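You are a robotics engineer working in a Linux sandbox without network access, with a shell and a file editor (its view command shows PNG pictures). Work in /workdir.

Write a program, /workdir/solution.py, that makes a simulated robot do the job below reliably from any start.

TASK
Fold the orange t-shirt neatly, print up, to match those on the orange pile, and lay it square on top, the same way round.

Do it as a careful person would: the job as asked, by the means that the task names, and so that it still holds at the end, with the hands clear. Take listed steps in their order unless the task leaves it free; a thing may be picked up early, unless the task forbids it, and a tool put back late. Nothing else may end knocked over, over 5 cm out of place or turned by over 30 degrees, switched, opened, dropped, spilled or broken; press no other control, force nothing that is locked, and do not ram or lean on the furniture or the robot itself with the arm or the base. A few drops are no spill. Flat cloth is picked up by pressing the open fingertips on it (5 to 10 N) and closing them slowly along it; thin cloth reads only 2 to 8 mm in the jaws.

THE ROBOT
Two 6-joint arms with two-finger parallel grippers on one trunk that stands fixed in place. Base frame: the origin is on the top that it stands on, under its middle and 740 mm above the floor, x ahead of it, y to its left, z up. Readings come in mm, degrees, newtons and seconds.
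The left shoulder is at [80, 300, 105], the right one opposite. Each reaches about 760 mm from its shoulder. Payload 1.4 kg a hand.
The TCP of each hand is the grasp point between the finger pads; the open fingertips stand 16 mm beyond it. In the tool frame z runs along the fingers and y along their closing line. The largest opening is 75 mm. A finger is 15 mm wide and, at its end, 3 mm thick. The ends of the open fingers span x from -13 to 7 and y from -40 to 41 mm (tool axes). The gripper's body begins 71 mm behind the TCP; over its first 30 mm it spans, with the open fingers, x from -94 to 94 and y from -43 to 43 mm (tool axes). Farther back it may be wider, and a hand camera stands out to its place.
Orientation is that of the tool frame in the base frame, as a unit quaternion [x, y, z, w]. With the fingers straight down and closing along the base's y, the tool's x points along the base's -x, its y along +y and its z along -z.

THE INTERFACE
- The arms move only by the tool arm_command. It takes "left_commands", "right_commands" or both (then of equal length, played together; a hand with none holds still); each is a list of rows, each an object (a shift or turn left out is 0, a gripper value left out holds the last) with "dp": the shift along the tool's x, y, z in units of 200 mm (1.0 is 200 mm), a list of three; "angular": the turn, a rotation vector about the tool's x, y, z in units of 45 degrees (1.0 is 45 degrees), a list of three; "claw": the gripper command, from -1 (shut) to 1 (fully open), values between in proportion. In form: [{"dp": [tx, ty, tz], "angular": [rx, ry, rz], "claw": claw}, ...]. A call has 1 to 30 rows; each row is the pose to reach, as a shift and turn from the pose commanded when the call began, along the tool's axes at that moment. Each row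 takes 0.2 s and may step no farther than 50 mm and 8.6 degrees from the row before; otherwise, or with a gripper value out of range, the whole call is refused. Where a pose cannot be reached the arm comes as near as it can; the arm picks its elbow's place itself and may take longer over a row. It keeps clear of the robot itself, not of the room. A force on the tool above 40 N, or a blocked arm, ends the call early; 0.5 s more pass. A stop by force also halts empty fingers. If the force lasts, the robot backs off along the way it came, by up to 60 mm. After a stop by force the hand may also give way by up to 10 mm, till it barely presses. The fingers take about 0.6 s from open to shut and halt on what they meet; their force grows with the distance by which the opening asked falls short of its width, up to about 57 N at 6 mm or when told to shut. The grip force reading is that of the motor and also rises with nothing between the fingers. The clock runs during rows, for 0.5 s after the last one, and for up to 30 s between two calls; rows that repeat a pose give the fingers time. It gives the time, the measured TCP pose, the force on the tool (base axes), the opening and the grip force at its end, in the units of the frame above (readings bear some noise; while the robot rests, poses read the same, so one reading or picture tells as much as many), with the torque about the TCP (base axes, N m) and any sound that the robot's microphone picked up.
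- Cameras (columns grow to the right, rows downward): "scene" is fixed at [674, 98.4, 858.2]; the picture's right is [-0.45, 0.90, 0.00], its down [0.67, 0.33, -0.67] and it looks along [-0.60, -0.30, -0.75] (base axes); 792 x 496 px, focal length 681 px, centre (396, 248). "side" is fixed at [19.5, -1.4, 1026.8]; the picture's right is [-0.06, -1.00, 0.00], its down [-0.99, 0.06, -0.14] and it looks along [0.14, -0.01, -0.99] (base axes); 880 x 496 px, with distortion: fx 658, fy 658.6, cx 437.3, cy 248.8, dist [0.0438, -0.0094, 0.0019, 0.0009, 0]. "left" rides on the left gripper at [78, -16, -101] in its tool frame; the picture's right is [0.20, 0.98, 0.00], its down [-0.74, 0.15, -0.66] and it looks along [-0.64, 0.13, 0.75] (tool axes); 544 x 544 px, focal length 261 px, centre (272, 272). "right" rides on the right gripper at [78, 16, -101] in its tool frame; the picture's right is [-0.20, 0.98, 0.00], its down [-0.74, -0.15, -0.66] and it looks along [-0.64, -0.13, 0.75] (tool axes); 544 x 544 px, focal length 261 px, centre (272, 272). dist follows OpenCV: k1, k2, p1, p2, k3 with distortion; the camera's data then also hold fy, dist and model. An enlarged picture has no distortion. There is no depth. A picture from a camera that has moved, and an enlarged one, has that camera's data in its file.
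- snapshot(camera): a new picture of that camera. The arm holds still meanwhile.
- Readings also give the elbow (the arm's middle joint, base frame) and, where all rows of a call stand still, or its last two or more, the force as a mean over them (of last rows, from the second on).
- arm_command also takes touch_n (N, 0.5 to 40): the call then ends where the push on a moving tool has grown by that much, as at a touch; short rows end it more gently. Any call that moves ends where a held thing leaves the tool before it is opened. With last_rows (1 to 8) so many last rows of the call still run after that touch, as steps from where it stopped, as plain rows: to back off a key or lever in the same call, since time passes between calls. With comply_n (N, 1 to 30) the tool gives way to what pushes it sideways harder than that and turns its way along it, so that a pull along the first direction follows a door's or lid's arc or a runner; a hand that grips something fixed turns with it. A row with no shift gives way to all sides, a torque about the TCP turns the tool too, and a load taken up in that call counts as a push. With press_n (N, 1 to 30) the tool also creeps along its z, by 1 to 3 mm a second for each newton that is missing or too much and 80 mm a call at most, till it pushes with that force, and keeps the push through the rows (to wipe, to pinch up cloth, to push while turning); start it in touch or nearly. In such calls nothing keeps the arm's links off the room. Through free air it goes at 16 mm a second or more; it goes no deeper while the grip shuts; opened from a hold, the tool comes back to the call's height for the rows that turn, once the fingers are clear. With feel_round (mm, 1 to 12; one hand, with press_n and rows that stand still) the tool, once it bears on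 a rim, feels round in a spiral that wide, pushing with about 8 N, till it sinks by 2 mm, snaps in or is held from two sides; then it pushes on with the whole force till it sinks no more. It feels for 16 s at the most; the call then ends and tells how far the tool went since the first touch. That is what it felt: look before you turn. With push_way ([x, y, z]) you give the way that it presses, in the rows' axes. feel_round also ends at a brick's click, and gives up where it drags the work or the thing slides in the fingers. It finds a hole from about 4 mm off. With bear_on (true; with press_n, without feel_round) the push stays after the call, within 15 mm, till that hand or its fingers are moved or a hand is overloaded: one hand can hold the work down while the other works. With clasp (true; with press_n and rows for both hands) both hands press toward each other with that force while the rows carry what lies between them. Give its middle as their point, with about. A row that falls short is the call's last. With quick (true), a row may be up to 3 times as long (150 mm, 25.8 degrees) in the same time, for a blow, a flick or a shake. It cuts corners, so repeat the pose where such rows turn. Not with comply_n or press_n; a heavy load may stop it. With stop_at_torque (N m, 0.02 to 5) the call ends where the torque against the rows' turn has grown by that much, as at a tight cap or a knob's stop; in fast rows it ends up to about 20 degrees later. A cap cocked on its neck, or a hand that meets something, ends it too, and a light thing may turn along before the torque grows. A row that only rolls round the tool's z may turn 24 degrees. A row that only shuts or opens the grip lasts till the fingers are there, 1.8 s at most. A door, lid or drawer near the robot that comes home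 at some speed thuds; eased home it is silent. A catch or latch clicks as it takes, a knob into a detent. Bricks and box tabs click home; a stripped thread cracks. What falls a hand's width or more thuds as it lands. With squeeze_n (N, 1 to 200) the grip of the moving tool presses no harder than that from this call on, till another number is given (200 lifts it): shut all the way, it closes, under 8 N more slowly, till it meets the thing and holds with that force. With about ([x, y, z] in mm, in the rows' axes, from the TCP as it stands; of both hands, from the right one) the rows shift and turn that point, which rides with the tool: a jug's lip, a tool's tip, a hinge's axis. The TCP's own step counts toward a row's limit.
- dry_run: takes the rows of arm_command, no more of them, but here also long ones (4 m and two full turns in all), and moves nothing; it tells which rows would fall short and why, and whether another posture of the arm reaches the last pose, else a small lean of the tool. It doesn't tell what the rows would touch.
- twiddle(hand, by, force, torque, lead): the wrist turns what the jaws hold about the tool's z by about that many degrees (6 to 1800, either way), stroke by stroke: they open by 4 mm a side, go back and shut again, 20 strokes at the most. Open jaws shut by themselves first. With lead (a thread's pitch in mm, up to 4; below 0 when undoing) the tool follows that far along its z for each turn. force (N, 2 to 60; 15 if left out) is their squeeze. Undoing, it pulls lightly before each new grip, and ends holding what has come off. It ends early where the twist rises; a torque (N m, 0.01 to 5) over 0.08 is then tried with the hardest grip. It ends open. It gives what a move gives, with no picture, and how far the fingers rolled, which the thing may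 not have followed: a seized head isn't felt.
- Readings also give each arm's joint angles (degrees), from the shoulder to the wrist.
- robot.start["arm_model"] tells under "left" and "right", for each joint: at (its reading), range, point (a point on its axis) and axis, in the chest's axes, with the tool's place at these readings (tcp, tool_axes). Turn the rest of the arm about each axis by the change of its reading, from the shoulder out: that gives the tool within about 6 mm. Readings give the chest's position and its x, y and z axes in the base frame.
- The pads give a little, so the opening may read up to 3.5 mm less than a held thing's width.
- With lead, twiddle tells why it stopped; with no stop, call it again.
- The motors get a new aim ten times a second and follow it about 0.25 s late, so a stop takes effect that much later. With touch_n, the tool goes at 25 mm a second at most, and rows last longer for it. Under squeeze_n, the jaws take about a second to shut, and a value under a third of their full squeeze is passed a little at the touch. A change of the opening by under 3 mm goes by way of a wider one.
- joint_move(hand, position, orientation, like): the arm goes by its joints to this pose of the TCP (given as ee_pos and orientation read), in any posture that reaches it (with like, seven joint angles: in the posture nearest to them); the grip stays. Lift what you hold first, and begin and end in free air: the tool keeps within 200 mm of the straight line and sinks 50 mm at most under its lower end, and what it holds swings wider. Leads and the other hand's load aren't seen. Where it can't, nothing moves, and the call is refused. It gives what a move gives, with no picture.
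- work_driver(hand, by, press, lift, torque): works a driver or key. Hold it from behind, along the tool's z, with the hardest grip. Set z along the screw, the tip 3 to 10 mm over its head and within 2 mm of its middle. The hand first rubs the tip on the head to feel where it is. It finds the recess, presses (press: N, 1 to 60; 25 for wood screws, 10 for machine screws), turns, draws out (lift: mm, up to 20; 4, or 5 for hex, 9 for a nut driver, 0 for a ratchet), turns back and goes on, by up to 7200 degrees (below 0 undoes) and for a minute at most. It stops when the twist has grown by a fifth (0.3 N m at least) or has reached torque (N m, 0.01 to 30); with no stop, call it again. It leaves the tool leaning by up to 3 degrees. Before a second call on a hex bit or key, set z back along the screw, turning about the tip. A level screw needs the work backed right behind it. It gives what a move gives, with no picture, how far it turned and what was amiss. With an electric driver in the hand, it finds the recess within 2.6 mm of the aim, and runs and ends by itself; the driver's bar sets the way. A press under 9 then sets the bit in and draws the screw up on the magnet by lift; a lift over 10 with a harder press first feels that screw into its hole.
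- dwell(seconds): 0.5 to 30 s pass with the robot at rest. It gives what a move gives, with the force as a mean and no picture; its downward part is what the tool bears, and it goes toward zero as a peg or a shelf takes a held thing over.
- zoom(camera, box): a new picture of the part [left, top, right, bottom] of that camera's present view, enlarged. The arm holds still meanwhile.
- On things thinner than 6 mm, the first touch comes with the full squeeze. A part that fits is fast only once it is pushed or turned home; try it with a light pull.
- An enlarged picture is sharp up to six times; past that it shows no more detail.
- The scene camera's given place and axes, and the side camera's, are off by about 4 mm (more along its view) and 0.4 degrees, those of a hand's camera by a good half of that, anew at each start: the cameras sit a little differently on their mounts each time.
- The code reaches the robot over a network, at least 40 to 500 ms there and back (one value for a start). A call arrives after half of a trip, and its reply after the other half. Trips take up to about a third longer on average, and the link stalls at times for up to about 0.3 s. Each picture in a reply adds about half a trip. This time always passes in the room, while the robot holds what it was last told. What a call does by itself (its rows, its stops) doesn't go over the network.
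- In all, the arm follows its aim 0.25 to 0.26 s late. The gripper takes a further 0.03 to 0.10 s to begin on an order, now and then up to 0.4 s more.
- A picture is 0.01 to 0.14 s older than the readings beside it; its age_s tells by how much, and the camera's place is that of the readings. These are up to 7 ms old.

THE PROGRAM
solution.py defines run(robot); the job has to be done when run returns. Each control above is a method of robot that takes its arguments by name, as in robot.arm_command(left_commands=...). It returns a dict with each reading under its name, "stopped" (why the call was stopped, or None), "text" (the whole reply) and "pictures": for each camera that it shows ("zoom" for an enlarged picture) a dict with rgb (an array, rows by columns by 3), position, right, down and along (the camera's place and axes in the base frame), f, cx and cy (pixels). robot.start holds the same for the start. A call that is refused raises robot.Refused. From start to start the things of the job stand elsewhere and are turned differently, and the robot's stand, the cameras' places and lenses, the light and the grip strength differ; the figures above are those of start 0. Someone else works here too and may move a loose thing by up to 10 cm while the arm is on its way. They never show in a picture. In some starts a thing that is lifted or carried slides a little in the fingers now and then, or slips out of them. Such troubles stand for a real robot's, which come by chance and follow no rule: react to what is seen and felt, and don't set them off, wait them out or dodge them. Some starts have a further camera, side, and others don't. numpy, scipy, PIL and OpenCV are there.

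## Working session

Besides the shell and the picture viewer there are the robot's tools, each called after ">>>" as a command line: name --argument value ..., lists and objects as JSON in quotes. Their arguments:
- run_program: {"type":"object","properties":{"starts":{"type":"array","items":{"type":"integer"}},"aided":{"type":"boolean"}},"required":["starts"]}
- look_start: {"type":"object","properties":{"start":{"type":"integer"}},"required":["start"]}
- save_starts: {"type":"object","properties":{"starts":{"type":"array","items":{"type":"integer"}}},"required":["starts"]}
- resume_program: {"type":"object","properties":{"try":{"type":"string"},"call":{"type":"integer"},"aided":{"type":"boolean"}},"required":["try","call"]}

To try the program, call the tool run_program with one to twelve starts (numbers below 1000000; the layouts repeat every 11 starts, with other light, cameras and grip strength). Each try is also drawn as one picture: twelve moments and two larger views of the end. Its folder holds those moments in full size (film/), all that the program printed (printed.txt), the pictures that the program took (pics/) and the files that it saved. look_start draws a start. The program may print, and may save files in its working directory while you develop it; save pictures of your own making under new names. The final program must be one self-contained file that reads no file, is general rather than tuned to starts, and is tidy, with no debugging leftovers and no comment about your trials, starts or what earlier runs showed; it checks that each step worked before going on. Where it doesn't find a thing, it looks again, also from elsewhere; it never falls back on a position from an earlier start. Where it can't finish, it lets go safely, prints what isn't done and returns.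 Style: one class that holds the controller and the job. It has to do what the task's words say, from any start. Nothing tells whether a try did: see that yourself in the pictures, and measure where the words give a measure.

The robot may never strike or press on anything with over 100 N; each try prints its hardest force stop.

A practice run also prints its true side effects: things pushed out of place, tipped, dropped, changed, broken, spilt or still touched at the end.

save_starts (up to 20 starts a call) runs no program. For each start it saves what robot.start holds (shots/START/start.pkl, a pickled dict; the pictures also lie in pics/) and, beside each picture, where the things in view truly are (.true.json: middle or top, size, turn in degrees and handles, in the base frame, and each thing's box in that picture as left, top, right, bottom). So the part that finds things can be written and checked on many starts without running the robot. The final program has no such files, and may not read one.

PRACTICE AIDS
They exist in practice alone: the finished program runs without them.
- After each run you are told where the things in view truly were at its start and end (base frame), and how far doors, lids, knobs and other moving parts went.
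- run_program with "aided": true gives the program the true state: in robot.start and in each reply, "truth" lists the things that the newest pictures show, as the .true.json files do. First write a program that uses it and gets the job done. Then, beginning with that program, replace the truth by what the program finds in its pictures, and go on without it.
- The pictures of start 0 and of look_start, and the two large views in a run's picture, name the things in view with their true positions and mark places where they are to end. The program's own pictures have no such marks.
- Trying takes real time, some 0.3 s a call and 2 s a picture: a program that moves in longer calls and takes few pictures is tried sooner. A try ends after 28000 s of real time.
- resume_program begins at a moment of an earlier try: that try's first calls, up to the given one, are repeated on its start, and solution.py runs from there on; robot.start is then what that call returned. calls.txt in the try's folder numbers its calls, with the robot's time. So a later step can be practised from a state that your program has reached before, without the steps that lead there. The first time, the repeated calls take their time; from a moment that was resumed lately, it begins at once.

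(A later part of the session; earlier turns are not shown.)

```bash
cd /workdir && wc -l src/*.py dev/*.py && cat src/a_head.py src/b_motion.py
```

```text
  125 src/a_head.py
  237 src/b_motion.py
  212 src/c_vision.py
  312 src/d_job.py
   90 src/z_dev.py
   41 dev/base0.py
  103 dev/base1.py
  105 dev/base2.py
   82 dev/e3.py
    4 dev/ed.py
   11 dev/hi.py
   37 dev/kin.py
   18 dev/m.py
   56 dev/mock.py
   14 dev/rows.py
   25 dev/util.py
   48 dev/vis1.py
 1520 total
"""Fold the orange t-shirt like those on its pile and lay it square on top.

Lengths are in mm and angles in degrees, in the robot's base frame.
"""
from itertools import product

import cv2
import numpy as np
from scipy import ndimage, optimize
from scipy.spatial.distance import cdist
from scipy.spatial.transform import Rotation, Slerp

HANDS = ('left', 'right')
SIDE = {'left': 1, 'right': -1}
OTHER = {'left': 'right', 'right': 'left'}
BASE = {hand: np.array([60., 300 * SIDE[hand], 105]) for hand in HANDS}
UP = np.array([0., 0, 1])
UPPER_ARM, FOREARM, WRIST, ELBOW_BEND = 264.1, 252.2, 74.2, 13.75
JOINT_LOW = np.array([-145, -84, 44, -85, -85, -115])
JOINT_HIGH = np.array([145, 114, 171, 85, 85, 115])
JAW = 45

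# The top view: a map of the table with x upward and y to the left.
CELL = 2.
MAP_X, MAP_Y = np.meshgrid(np.arange(680, -200, -CELL), np.arange(860, -860, -CELL), indexing='ij')

# Half the shirt's pattern, as (across from its middle, down from the top of the collar).
COLLAR, SHOULDER, SLEEVE_TIP, CUFF, ARMPIT, HEM = map(np.array, (
    (52., 0), (148., 45), (260., 135), (199., 218), (166., 196), (166., 474)))
PATTERN = np.array([(0, 13), (30, 10), COLLAR, (60, 12), SHOULDER, (206, 85),
                    SLEEVE_TIP, CUFF, ARMPIT, HEM, (0, HEM[1])])
FOLDED_WIDTH, FOLDED_LENGTH = 215., 244.


def wrap(angle, period=360):
    return (angle + period / 2) % period - period / 2


def unit(vector):
    return vector / max(np.linalg.norm(vector), 1e-9)


def heading(vector):
    return np.degrees(np.arctan2(vector[..., 1], vector[..., 0]))


def towards(angle):
    return np.stack([np.cos(np.radians(angle)), np.sin(np.radians(angle))], -1)


def resample(line, step):
    """Points at even steps along a polyline."""
    along = np.r_[0, np.cumsum(np.linalg.norm(np.diff(line, axis=0), axis=1))]
    at = np.arange(0, along[-1], step)
    return np.stack([np.interp(at, along, line[:, k]) for k in range(line.shape[1])], 1)


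def tool_axes(yaw, lean):
    """Tool frames: fingers down, back of the hand to `yaw`, then tipped towards the vector `lean`."""
    yaw, lean = np.radians(yaw), np.radians(lean)
    tip = Rotation.from_rotvec(np.c_[lean[:, 1], -lean[:, 0], 0 * yaw])
    return (tip * Rotation.from_rotvec(yaw[:, None] * UP)).as_matrix() @ np.diag([-1., 1, -1])


def solve_arm(hand, at, axes):
    """For tool poses: whether the joints allow each, and balls (x, y, z, radius) that cover the arm."""
    def dot(a, b):
        return (a * b).sum(-1)

    def on_tool(*point):
        return at + axes @ np.array(point, float)

    wrist = on_tool(-44, 0, -166)
    swing = heading(wrist - BASE[hand])
    out = np.c_[towards(swing), 0 * swing]
    across = np.cross(UP, out)
    fingers = axes[:, :, 2]
    pitch = np.arctan2(dot(fingers, out), -fingers[:, 2])
    front = out * np.cos(pitch)[:, None] + UP * np.sin(pitch)[:, None]
    knuckle = wrist + WRIST * np.cross(front, across)
    shoulder = BASE[hand] + 20 * out
    far, high = dot(knuckle - shoulder, out), (knuckle - shoulder)[:, 2]
    cosine = (far ** 2 + high ** 2 - UPPER_ARM ** 2 - FOREARM ** 2) / (2 * UPPER_ARM * FOREARM)
    bend = np.arccos(np.clip(cosine, -1, 1))
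    lift = np.arctan2(far, high) - np.arctan2(FOREARM * np.sin(bend), UPPER_ARM + FOREARM * np.cos(bend))
    roll = np.arctan2(dot(np.cross(-front, axes[:, :, 0]), fingers), dot(-front, axes[:, :, 0]))
    joints = np.c_[swing, np.degrees(lift), np.degrees(bend) + ELBOW_BEND,
                   wrap(180 - np.degrees(pitch + lift + bend) - ELBOW_BEND),
                   np.degrees(np.arcsin(np.clip(dot(fingers, across), -1, 1))), np.degrees(roll)]
    allowed = ((joints > JOINT_LOW) & (joints < JOINT_HIGH)).all(1)
    elbow = shoulder + UPPER_ARM * (out * np.sin(lift)[:, None] + UP * np.cos(lift)[:, None])
    parts = [(shoulder, elbow, 5, 42), (elbow, knuckle, 6, 42), (wrist, wrist + 75 * front, 2, 35),
             (wrist, on_tool(-44, 0, -105), 2, 36),
             (on_tool(-75, -28, -80), on_tool(-75, 28, -80), 2, 22),
             (on_tool(-10, -28, -65), on_tool(-10, 28, -65), 2, 22),
             (on_tool(25, 0, -110), on_tool(80, -16 * SIDE[hand], -101), 2, 20),
             (on_tool(-12, 0, -25), on_tool(-3, 0, 5), 2, 18)]
    balls = [np.c_[a + (b - a) * k, np.full(len(at), radius)]
             for a, b, count, radius in parts for k in np.linspace(0, 1, count)]
    return allowed, np.stack(balls, 1)


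def arm_gaps(left, right):
    """The gap between the arms for each pairing of their postures, given as balls."""
    left, right = left[:, 2:], right[:, 2:]
    gaps = cdist(left[..., :3].reshape(-1, 3), right[..., :3].reshape(-1, 3))
    gaps -= left[..., 3].reshape(-1, 1)
    gaps -= right[..., 3].ravel()
    return gaps.reshape(left.shape[:2] + right.shape[:2]).min((1, 3))


class ShirtFolder:
    """The arms' controller, the cameras' reading and the job."""

    def __init__(self, robot):
        self.robot = robot
        self.state = robot.start
        self.cameras = [name for name in ('side', 'scene') if name in robot.start['pictures']]
        self.sent, self.aim = {}, {hand: np.full(7, 75.) for hand in HANDS}
        self.adopt_readings()
        self.wall = self.edge = self.limit = np.inf
        self.hem_side = 1
        self.rest_joints = {}
        self.cloth_side = {}

    # ------------------------------------------------------------------ moving

    def pose(self, hand):
        return (np.array(self.state[hand + '_ee_pos'], float),
                Rotation.from_quat(self.state[hand + '_orientation']).as_matrix())

    def free(self, hand, at, axes):
        """Which tool poses are in reach and clear of the wall, the camera pole and the arm's own foot."""
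        allowed, balls = solve_arm(hand, at, axes)
        x, y, z, radius = np.moveaxis(balls, -1, 0)
        foot = np.hypot(x - BASE[hand][0], y - BASE[hand][1]) - radius
        return (allowed & ((x + radius).max(1) < self.wall - 14) & ((np.hypot(x, y) - radius).min(1) > 32)
                & (foot[:, -8:].min(1) > 64))

    def postures(self, hand, aims):
        """Tool frames for aims (x, y, z, yaw, lean x, lean y, jaw), each tipped no more than it must be."""
        tips = np.r_[np.arange(0, 130, 1.5), np.arange(-1.5, -40, -1.5)]
        every = np.repeat(aims, len(tips), 0)
        lean = every[:, 4:6] + np.tile(tips, len(aims))[:, None] * towards(heading(every - np.r_[BASE[hand], 0, 0, 0, 0]))
        axes = tool_axes(every[:, 3], lean)
        good = self.free(hand, every[:, :3], axes).reshape(len(aims), -1)
        if not good.any(1).all():
            raise RuntimeError(f'the {hand} hand cannot reach {np.round(aims[np.argmin(good.any(1))])}')
        least = np.argmin(np.where(good, np.abs(tips), np.inf), 1)
        return axes.reshape(len(aims), -1, 3, 3)[np.arange(len(aims)), least]

    def plan(self, legs, step=48, turn=8.3):
        """Poses, row by row, for straight legs. A leg gives each hand its new at, yaw, lean or jaw."""
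        hands = [hand for hand in HANDS if any(hand in leg for leg in legs)]
        aim = {hand: self.aim[hand] for hand in hands}
        path = {hand: [(*self.sent[hand], 0)] for hand in hands}
        knots = np.linspace(0, 1, 13)
        for leg in legs:
            lines, cost = {}, np.zeros(len(knots) - 1)
            for hand in hands:
                goal, end = leg.get(hand, {}), aim[hand].copy()
                end[:3] = goal.get('at', end[:3] + goal.get('by', 0))
                end[3] = goal.get('yaw', end[3])
                end[4:6] = goal.get('lean', end[4:6])
                end[6] = goal.get('jaw', end[6])
                aims = aim[hand] + knots[:, None] * (end - aim[hand])
                frames = Rotation.from_matrix([path[hand][-1][1], *self.postures(hand, aims[1:])])
                cost = np.maximum(cost, np.degrees((frames[:-1].inv() * frames[1:]).magnitude()) / turn)
                cost = np.maximum(cost, np.linalg.norm(aims[1, :3] - aims[0, :3]) / leg.get('step', step))
                lines[hand] = aim[hand], end, Slerp(knots, frames)
                aim[hand] = end
            spent = np.r_[0, np.cumsum(cost + 1e-6)]
            count = max(int(np.ceil(spent[-1] - 1e-3)), leg.get('rows', 1))
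            for share in np.interp(np.arange(1, count + 1) / count * spent[-1], spent, knots):
                for hand, (begin, end, frames) in lines.items():
                    now = begin + share * (end - begin)
                    path[hand].append((now[:3], frames(share).as_matrix(), now[6] if leg.get('slowly') else end[6]))
        return {hand: rows[1:] for hand, rows in path.items()}, aim

    def commands(self, path):
        """Poses as rows relative to the poses last commanded."""
        rows = {}
        for hand, poses in path.items():
            at, axes = self.sent[hand]
            rows[hand + '_commands'] = [
                {'dp': (axes.T @ (to - at) / 200).tolist(),
                 'angular': (np.degrees(Rotation.from_matrix(axes.T @ frame).as_rotvec()) / 45).tolist(),
                 'claw': float(jaw / 37.5 - 1)} for to, frame, jaw in poses]
        return rows

    def move(self, *legs, quick=False):
        """Play the legs; raises RuntimeError where the arms did not get to the end."""
        path, aim = self.plan(legs, 140, 25) if quick else self.plan(legs)
        for first in range(0, len(next(iter(path.values()))), 30):
            part = {hand: poses[first:first + 30] for hand, poses in path.items()}
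            self.state = self.robot.arm_command(**self.commands(part), **({'quick': True} if quick else {}))
            self.sent.update({hand: poses[-1][:2] for hand, poses in part.items()})
            lag = max(np.linalg.norm(self.pose(hand)[0] - self.sent[hand][0]) for hand in part)
            if self.state['stopped'] or 'out of reach' in self.state['text'] or lag > 60:
                self.adopt_readings()
                raise RuntimeError(f"a move ended early ({self.state['stopped'] or 'it fell short'})")
        self.aim.update(aim)

    def adopt_readings(self):
        """Take the measured poses for the commanded ones, as after a stop."""
        for hand in HANDS:
            at, axes = self.sent[hand] = self.pose(hand)
            lean = np.degrees(np.arccos(np.clip(-axes[2, 2], -1, 1))) * unit(axes[:2, 2])
            back = tool_axes(np.zeros(1), lean[None])[0].T @ axes[:, 0]
            outward = self.outward(hand, at)
            yaw = outward + wrap(-heading(back) - outward)
            self.aim[hand] = np.r_[at, yaw, lean, self.aim[hand][6]]

    def passable(self, *legs):
        """Whether the arms could play these legs without meeting each other."""
        try:
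            path, _ = self.plan(legs)
        except RuntimeError:
            return False
        rows = len(next(iter(path.values())))
        some = np.unique(np.linspace(0, rows - 1, 30).round().astype(int))
        reply = self.robot.dry_run(**self.commands({hand: [poses[k] for k in some] for hand, poses in path.items()}))
        return 'short' not in reply['text']

    @staticmethod
    def outward(hand, at):
        return heading(np.asarray(at[:2]) - BASE[hand][:2])

    def resting(self, hand):
        """A place from where the arm hides little of the table."""
        at = [320, 345 * SIDE[hand], 360]
        return {'at': at, 'yaw': self.outward(hand, at), 'lean': 0, 'jaw': JAW}

    def release(self, hands=HANDS, rest=True):
        """Open the fingers, draw them up out of the cloth and go to rest."""
        self.move({**{hand: {'by': UP, 'jaw': JAW} for hand in hands}, 'rows': 3},
                  {hand: {'by': 80 * UP} for hand in hands},
                  *[{hand: self.resting(hand) for hand in hands}] * rest)

    def recover(self):
        """Set down what is held, open both hands and bring them to rest by their joints."""
        holding = [hand for hand in HANDS if self.aim[hand][6] < 10 and self.aim[hand][2] > 150]
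        down = {hand: {'at': [300, 140 * SIDE[hand], 130], 'yaw': -35 * SIDE[hand], 'lean': 0} for hand in holding}
        for legs in ([down] if down else [], [{**{hand: {'jaw': JAW} for hand in HANDS}, 'rows': 3}],
                     [{hand: {'by': max(200 - self.aim[hand][2], 0) * UP} for hand in HANDS}]):
            try:
                if legs:
                    self.move(*legs)
            except RuntimeError:
                pass
        for hand in sorted(HANDS, key=lambda h: -SIDE[h] * self.aim[h][1]):
            rest = self.resting(hand)
            aim = np.r_[rest['at'], rest['yaw'], 0, 0, JAW]
            axes = self.postures(hand, aim[None])[0]
            self.state = self.robot.joint_move(hand=hand, position=rest['at'], like=self.rest_joints[hand],
                                               orientation=Rotation.from_matrix(axes).as_quat().tolist())
            self.aim[hand], self.sent[hand] = aim, (aim[:3], axes)

    # ---------------------------------------------------------------- pinching

    def pinch_poses(self, hand, spot, inward, height=0, play=25, roll=110):
        """Ways to set both fingertips at `spot`, closing across the direction `inward`: (cost, goal), best first."""
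        back, skew, tip = (grid.ravel() for grid in np.meshgrid(
            [180, 0], play * np.arange(-2.4, 2.5, .4), np.arange(-25, 36, 5.), indexing='ij'))
        outward = self.outward(hand, spot)
        yaw = outward + wrap(inward + back + skew - outward)
        lean = tip[:, None] * towards(yaw)
        axes = tool_axes(yaw, lean)
        at = np.r_[spot, height] - 16 * axes[:, :, 2] * [1, 1, 0]
        good = self.free(hand, at + 5 * UP, axes) & self.free(hand, at + 85 * UP, axes) & (np.abs(yaw - outward) < roll)
        cost = (skew / play) ** 2 + (tip / 25) ** 2 + ((yaw - outward) / 110) ** 2
        return [(cost[k], {'at': at[k] + 70 * UP, 'yaw': yaw[k], 'lean': lean[k], 'jaw': JAW,
                           'cloth side': wrap(inward - yaw[k])}) for k in np.argsort(cost) if good[k]]

    @staticmethod
    def best_pair(ways, drops=(0,)):
        """From each hand's (cost, goal) list, the cheapest pair that keeps the arms apart: (cost, goals)."""
        ways = {hand: sorted(ways[hand], key=lambda way: way[0])[:90] for hand in HANDS}
        if not all(ways.values()):
            return np.inf, None

        def balls(hand, drop):
            at, yaw, lean = (np.array([goal[key] for _, goal in ways[hand]]) for key in ('at', 'yaw', 'lean'))
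            return solve_arm(hand, at - drop * UP, tool_axes(yaw, lean))[1]

        gaps = np.min([arm_gaps(balls('left', drop), balls('right', drop)) for drop in drops], 0)
        costs = np.add.outer(*([cost for cost, _ in ways[hand]] for hand in HANDS)) + np.exp((36 - gaps) / 12)
        best = np.unravel_index(np.argmin(costs), costs.shape)
        return costs[best], {hand: ways[hand][k][1] for hand, k in zip(HANDS, best)}

    def keep_apart(self, stops):
        """Legs through pairs of places, with the hands turned and tipped so that the arms stay apart."""
        change = np.array(list(product((-16, 0, 16), *[range(-24, 25, 8)] * 2)))
        last, legs = {hand: self.aim[hand][3:6] for hand in HANDS}, []
        for places in stops:
            ways = {}
            for hand, at in places.items():
                new = last[hand] + change
                good = self.free(hand, np.tile(at, (len(new), 1)), tool_axes(new[:, 0], new[:, 1:]))
                cost = (change ** 2).sum(1) / 900 + (new[:, 1:] ** 2).sum(1) / 3600
                ways[hand] = [(cost[k], {'at': at, 'yaw': new[k, 0], 'lean': new[k, 1:]}) for k in np.flatnonzero(good)]
            goals = self.best_pair(ways)[1]
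            if not goals:
                raise RuntimeError('the arms cannot pass each other')
            last = {hand: np.r_[goal['yaw'], goal['lean']] for hand, goal in goals.items()}
            legs.append(goals)
        return legs

    def hover(self, goals):
        """Bring open hands to their goals from above, together or in turn; false where there is no way."""
        above = {hand: {**goal, 'at': goal['at'] + 40 * UP} for hand, goal in goals.items()}
        in_turn = [{hand: goal} for hand, goal in above.items()]
        for legs in ([above], in_turn, in_turn[::-1]):
            if self.passable(*legs, goals):
                self.move(*legs, goals)
                return True
        return False

    def pinch(self, goals, height=0, lift=45 * UP):
        """From their goals, press the open fingertips on the cloth, close them slowly along it and lift a little."""
        spots, depths = {}, {}
        for hand, goal in goals.items():
            spots[hand] = np.r_[goal['at'][:2] - .7 * (self.pose(hand)[0] - self.sent[hand][0])[:2], height + 20]
            depths[hand] = (np.sum((spots[hand] - BASE[hand])[:2] ** 2) + 230 ** 2) / 1e4
            self.cloth_side[hand] = goal['cloth side']

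        def pressed(rise, **goal):
            return {hand: {'at': at + (rise - depths[hand]) * UP, **goal} for hand, at in spots.items()}

        self.move({hand: {'at': at + 8 * UP} for hand, at in spots.items()},
                  {**pressed(2), 'step': 15}, pressed(1.6),
                  {**pressed(.6, jaw=0), 'rows': 5, 'slowly': True}, {**pressed(0), 'rows': 3},
                  {hand: {'at': at + 5 * UP} for hand, at in spots.items()},
                  {**{hand: {'at': at + lift} for hand, at in spots.items()}, 'step': 30})
        return all(self.holds(hand) for hand in goals)

    def holds(self, hand):
        return self.aim[hand][6] < 10 and self.state[hand + '_grip_width'] > .8

    def pinch_any(self, *choices, play=25, **options):
        """Pinch by the best of some choices of {hand: (spot, inward)}; gives the one that holds, or None."""
        found = []
        for grips in choices:
            ways = {hand: self.pinch_poses(hand, *grip, play=play) for hand, grip in grips.items()}
            if len(ways) == 2:
                found.append((*self.best_pair(ways, (-15, 65)), grips))
            else:
                found += [(cost - SIDE[hand] * goal['at'][1] / 100, {hand: goal}, grips)
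                          for hand in ways for cost, goal in ways[hand][:1]]
        for cost, goals, grips in sorted(found, key=lambda way: way[0]):
            if cost < 20 and self.hover(goals):
                if self.pinch(goals, **options):
                    return grips
                self.release(list(goals))
                break
        return None

    def rolled(self, hand, at, yaw, most=103):
        """The yaw nearest to the one asked that the wrist allows here."""
        outward = self.outward(hand, at)
        return np.clip(yaw, outward - most, outward + most)
```

```bash
cd /workdir && cat src/c_vision.py
```

```text
    # ----------------------------------------------------------------- looking

    @staticmethod
    def project(picture, points):
        """Column, row and depth of base-frame points in a picture."""
        ray = points - np.asarray(picture['position'])
        depth = ray @ np.asarray(picture['along'])
        x, y = (ray @ np.asarray(picture[axis]) / np.maximum(depth, 1) for axis in ('right', 'down'))
        if picture.get('dist') is not None:
            k1, k2, p1, p2, k3 = picture['dist']
            r = np.minimum(x * x + y * y, 3)
            gain = 1 + k1 * r + k2 * r ** 2 + k3 * r ** 3
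            x, y = (x * gain + 2 * p1 * x * y + p2 * (r + 2 * x * x),
                    y * gain + p1 * (r + 2 * y * y) + 2 * p2 * x * y)
        return picture['cx'] + picture['f'] * x, picture['cy'] + picture.get('fy', picture['f']) * y, depth

    @staticmethod
    def orange(rgb):
        shade = np.log(cv2.GaussianBlur(rgb.astype('f4'), (0, 0), .7) + 4)
        return (shade[..., 0] - shade[..., 1] > .33) & (shade[..., 1] - shade[..., 2] > .3)

    def top_view(self, picture, height):
        """A picture laid on the map at a height: what is orange, what is in sight, and its colours."""
        rgb = np.ascontiguousarray(picture['rgb'])
        arms = [solve_arm(hand, *(part[None] for part in self.pose(hand)))[1][0] for hand in HANDS]
        posts = [np.c_[np.linspace([x, y, 0], [x, y, top], 40), np.full(40, radius)]
                 for x, y, top, radius in ((0, 0, 950, 18), (60, 300, 105, 36), (60, -300, 105, 36))]
        balls = np.vstack(arms + posts)
        hidden = np.zeros(rgb.shape[:2], 'u1')
        for column, row, depth, radius in zip(*self.project(picture, balls[:, :3]), balls[:, 3]):
            if depth > 60 and max(abs(column), abs(row)) < 5000:
                cv2.circle(hidden, (int(column), int(row)), int((radius + 14) * picture['f'] / depth), 1, -1)
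        cloth = self.orange(rgb)
        column, row, depth = self.project(picture, np.dstack([MAP_X, MAP_Y, np.full_like(MAP_X, height)]))

        def onto_map(image):
            return cv2.remap(image, column.astype('f4') - .5, row.astype('f4') - .5, cv2.INTER_LINEAR)

        seen = (onto_map(((hidden == 0) | cloth).astype('f4')) > .9) & (depth > 0)
        return (onto_map(cloth.astype('f4')) > .5) & seen, seen, onto_map(rgb)

    def snapshot(self, camera):
        return self.robot.snapshot(camera=camera)['pictures'][camera]

    def look(self, height=5):
        """The shirt as the fixed cameras see it: its mask, outline, print, and where the table is in sight."""
        cloth, seen = np.zeros((2,) + MAP_X.shape, bool)
        rgb = np.zeros(MAP_X.shape + (3,), 'u1')
        for camera in self.cameras:
            orange, visible, colours = self.top_view(self.snapshot(camera), height)
            new = visible & ~seen
            cloth[new], rgb[new] = orange[new], colours[new]
            seen |= visible
        cloth &= np.abs(MAP_Y) < 360
        labels, count = ndimage.label(ndimage.binary_fill_holes(ndimage.binary_closing(cloth, iterations=2)))
        if not count:
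            raise RuntimeError('the shirt is not in sight')
        mask = labels == 1 + np.argmax(np.bincount(labels.ravel())[1:])
        border = max(cv2.findContours(mask.astype('u1'), cv2.RETR_EXTERNAL, cv2.CHAIN_APPROX_NONE)[0], key=len)[:, 0]
        border = np.c_[MAP_X[border[:, 1], 0], MAP_Y[0, border[:, 0]]]
        outline = resample(ndimage.gaussian_filter1d(border, 1.2, axis=0, mode='wrap'), 4)
        printed = ndimage.binary_erosion(mask, iterations=4) & ~cloth & seen & (rgb[..., 2] > 1.8 * np.median(rgb[cloth][:, 2]))
        return {'mask': mask, 'seen': seen, 'rgb': rgb, 'outline': outline, 'print': printed,
                'points': np.c_[MAP_X[mask], MAP_Y[mask]]}

    def survey_table(self):
        """Find how far the table goes, and whether a wall or a drop ends it."""
        found = []
        for camera in self.cameras:
            orange, seen, rgb = self.top_view(self.snapshot(camera), 0)
            shade = np.ma.array(np.log(rgb.mean(2) + 4), mask=orange | ~seen | (np.abs(MAP_Y) > 300))
            change = np.abs(shade[:-4] - shade[2:-2]) + np.abs(shade[4:] - shade[2:-2])
            strength = np.ma.median(change, 1).filled(0) * (change.count(1) > 40) * (MAP_X[2:-2, 0] > 380)
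            row = np.argmax(strength) + 2
            if strength.max() > .09 and row > 6:
                beyond, before = np.ma.median(shade[max(row - 20, 0):row - 3]), np.ma.median(shade[row + 30:row + 50])
                found.append((MAP_X[row, 0], bool(beyond - before < -.5)))
        self.edge, drop = found[0] if found else (540., False)
        self.wall = np.inf if drop else self.edge
        self.limit = self.edge - (12 if drop else 56)

    @staticmethod
    def sample(image, points, order=1):
        """Values of a map at table points."""
        cells = [(MAP_X[0, 0] - points[..., 0]) / CELL, (MAP_Y[0, 0] - points[..., 1]) / CELL]
        return ndimage.map_coordinates(image.astype('f4'), cells, order=order, mode='nearest')

    @staticmethod
    def match(outline, shape, usable):
        """Where a piece of the pattern fits the outline best: the error, and a function that places its points."""
        chain = resample(shape, 4)
        centre = chain.mean(0)
        best = (np.inf,)
        for direction in (1, -1):
            index = (np.arange(len(outline))[:, None] + direction * np.arange(len(chain))) % len(outline)
            pieces = outline[index] @ [1, 1j]
            middle = pieces.mean(1, keepdims=True)
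            flip = np.array([1, 1j * direction])
            model = (chain - centre) @ flip
            turn = np.exp(1j * np.angle((pieces - middle) @ model.conj()))[:, None]
            error = np.sqrt(np.mean(np.abs(pieces - middle - turn * model) ** 2, 1))
            error += 1e3 * (1 - usable[index].mean(1))
            k = np.argmin(error)
            if error[k] < best[0]:
                best = error[k], middle[k, 0], turn[k, 0], flip
        error, middle, turn, flip = best

        def place(point):
            z = middle + turn * ((point - centre) @ flip)
            return np.array([z.real, z.imag])

        return error, place

    @staticmethod
    def bends(outline, span=6):
        """How sharply the outline turns at each point; corners are positive, notches negative."""
        ahead, behind = np.roll(outline, -span, 0) - outline, outline - np.roll(outline, span, 0)
        return wrap(heading(ahead) - heading(behind))

    def corner_near(self, view, spot, within=30):
        """The sharpest corner of the outline near a spot, or the spot itself."""
        outline = view['outline']
        distance = np.linalg.norm(outline - spot, axis=1)
        score = np.where(distance < within, self.bends(outline) - distance / 2, -np.inf)
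        return outline[np.argmax(score)] if score.max() > 25 else spot

    def grip_at(self, view, tip, depth=18):
        """A grip on a tip of the cloth: (spot, direction into the cloth), kept on the table and off the wall."""
        points = view['points']
        distance = np.linalg.norm(points - tip, axis=1)
        inward = unit(points[distance < distance.min() + 45].mean(0) - tip)
        spot = tip + depth * inward
        spot[0] = min(spot[0], self.limit)
        return spot, heading(inward)

    def find_sleeve(self, view):
        """A sleeve that lies free on the far side: its tip and where that puts the other shoulder, or None."""
        outline, best = view['outline'], (7.5, None)
        for opening, underarm, splay in product((1, .8, .62), (1, .4), (60, 90, 120)):
            cuff = SLEEVE_TIP + opening * (CUFF - SLEEVE_TIP)
            armpit = cuff + underarm * (ARMPIT - CUFF)
            shape = np.array([(SHOULDER + PATTERN[5]) / 2, PATTERN[5], SLEEVE_TIP, cuff, armpit,
                              armpit + 55 * towards(splay)])
            error, place = self.match(outline, shape, outline[:, 0] > 190)
            error += (1 - opening) * 2 + (1 - underarm) * 2 + abs(splay - 90) / 50
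            if error < best[0]:
                best = error, (self.corner_near(view, place(SLEEVE_TIP)), place(SHOULDER * [-1, 1]))
        return best[1]

    def find_corner(self, view, ends):
        """A free corner from which a straight edge, as long as a hem, runs to one of the held ends: (corner, hand)."""
        outline, found = view['outline'], []
        bends = self.bends(outline, 8)
        peaks = (bends > 55) & (bends == ndimage.maximum_filter1d(bends, 15, mode='wrap'))
        for k, (hand, end), way in product(np.flatnonzero(peaks), ends.items(), (1, -1)):
            corner = self.corner_near(view, outline[k], 15)
            edge = outline[(k + way * np.arange(4, 42)) % len(outline)] - corner
            along = unit(end - corner)
            stray = np.abs(edge @ [-along[1], along[0]]).mean()
            length = np.linalg.norm(end - corner)
            if corner[0] > end[0] + 90 and 170 < length < 350 and edge[-1] @ along > 130 and stray < 22:
                found.append((stray - length / 10, corner, hand))
        return min(found, key=lambda one: one[0])[1:] if found else None

    def find_hem(self, view):
        """Both hem corners, where the hem lies free at its full length."""
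        best = (np.inf,)
        for half in (HEM[0], HEM[0] - 12):
            shape = np.array([[half, 360], [half, HEM[1]], [-half, HEM[1]], [-half, 360]])
            error, place = self.match(view['outline'], shape, view['outline'][:, 0] > 190)
            if error < best[0]:
                best = error, place(shape[1]), place(shape[2])
        return [self.corner_near(view, corner) for corner in best[1:]] if best[0] < 13 else None

    def on_table(self, lie, points):
        """Pattern points on the table, for a shirt with its collar at lie[:2] and its hem towards lie[2]."""
        points = np.asarray(points, float)
        return lie[:2] + points[..., :1] * self.hem_side * towards(lie[2] - 90) + points[..., 1:] * towards(lie[2])

    def in_pattern(self, lie, points):
        """Table points as (across, down) of a shirt that lies so."""
        return (points - lie[:2]) @ (self.on_table(lie, np.eye(2)) - lie[:2]).T

    def fit_pattern(self, view, down, whole):
        """Fit the pattern, whole or without its near side, to a shirt with its hem roughly towards `down`.

        Gives the lie, how much the shirt is shorter than the pattern, and the misfit of the body and of the sleeves.
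        """
        rim = resample(np.vstack([PATTERN[::-1] * [-1, 1], PATTERN[1:]]), 6)
        rim = rim[whole | (rim[:, 0] > -75)]
        mask = view['mask']
        distance = CELL * (ndimage.distance_transform_edt(~mask) - ndimage.distance_transform_edt(mask))
        clear = ndimage.binary_erosion(view['seen'], iterations=4) & (MAP_X < self.edge - 8)
        sleeve = (np.abs(rim[:, 0]) > 150) & (rim[:, 1] < 235)
        lie = np.array([0., 0, down])
        across, along = self.in_pattern(lie, view['points']).T
        side = np.percentile(across[along > along.max() - 180], 98)
        fit = np.r_[self.on_table(lie, [side - HEM[0], along.max() - HEM[1] + 10]), down, 10]

        def laid(fit):
            return self.on_table(fit, rim - np.outer(rim[:, 1] > 260, [0, fit[3]]))

        for scale in (30, 12, 5):
            used = self.sample(clear, laid(fit), 0) > 0
            if used.sum() < 60:
                return fit[:3], 0, np.inf, np.inf
            fit = optimize.least_squares(
                lambda fit: np.r_[self.sample(distance, laid(fit)[used]) * np.where(sleeve[used], .4, 1), fit[3] / 8],
                fit, loss='cauchy', f_scale=scale, x_scale=[1, 1, .2, 1]).x
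        error = np.abs(self.sample(distance, laid(fit)))
        return fit[:3], fit[3], np.percentile(error[used & ~sleeve], 95), np.percentile(np.r_[0, error[used & sleeve]], 90)
```

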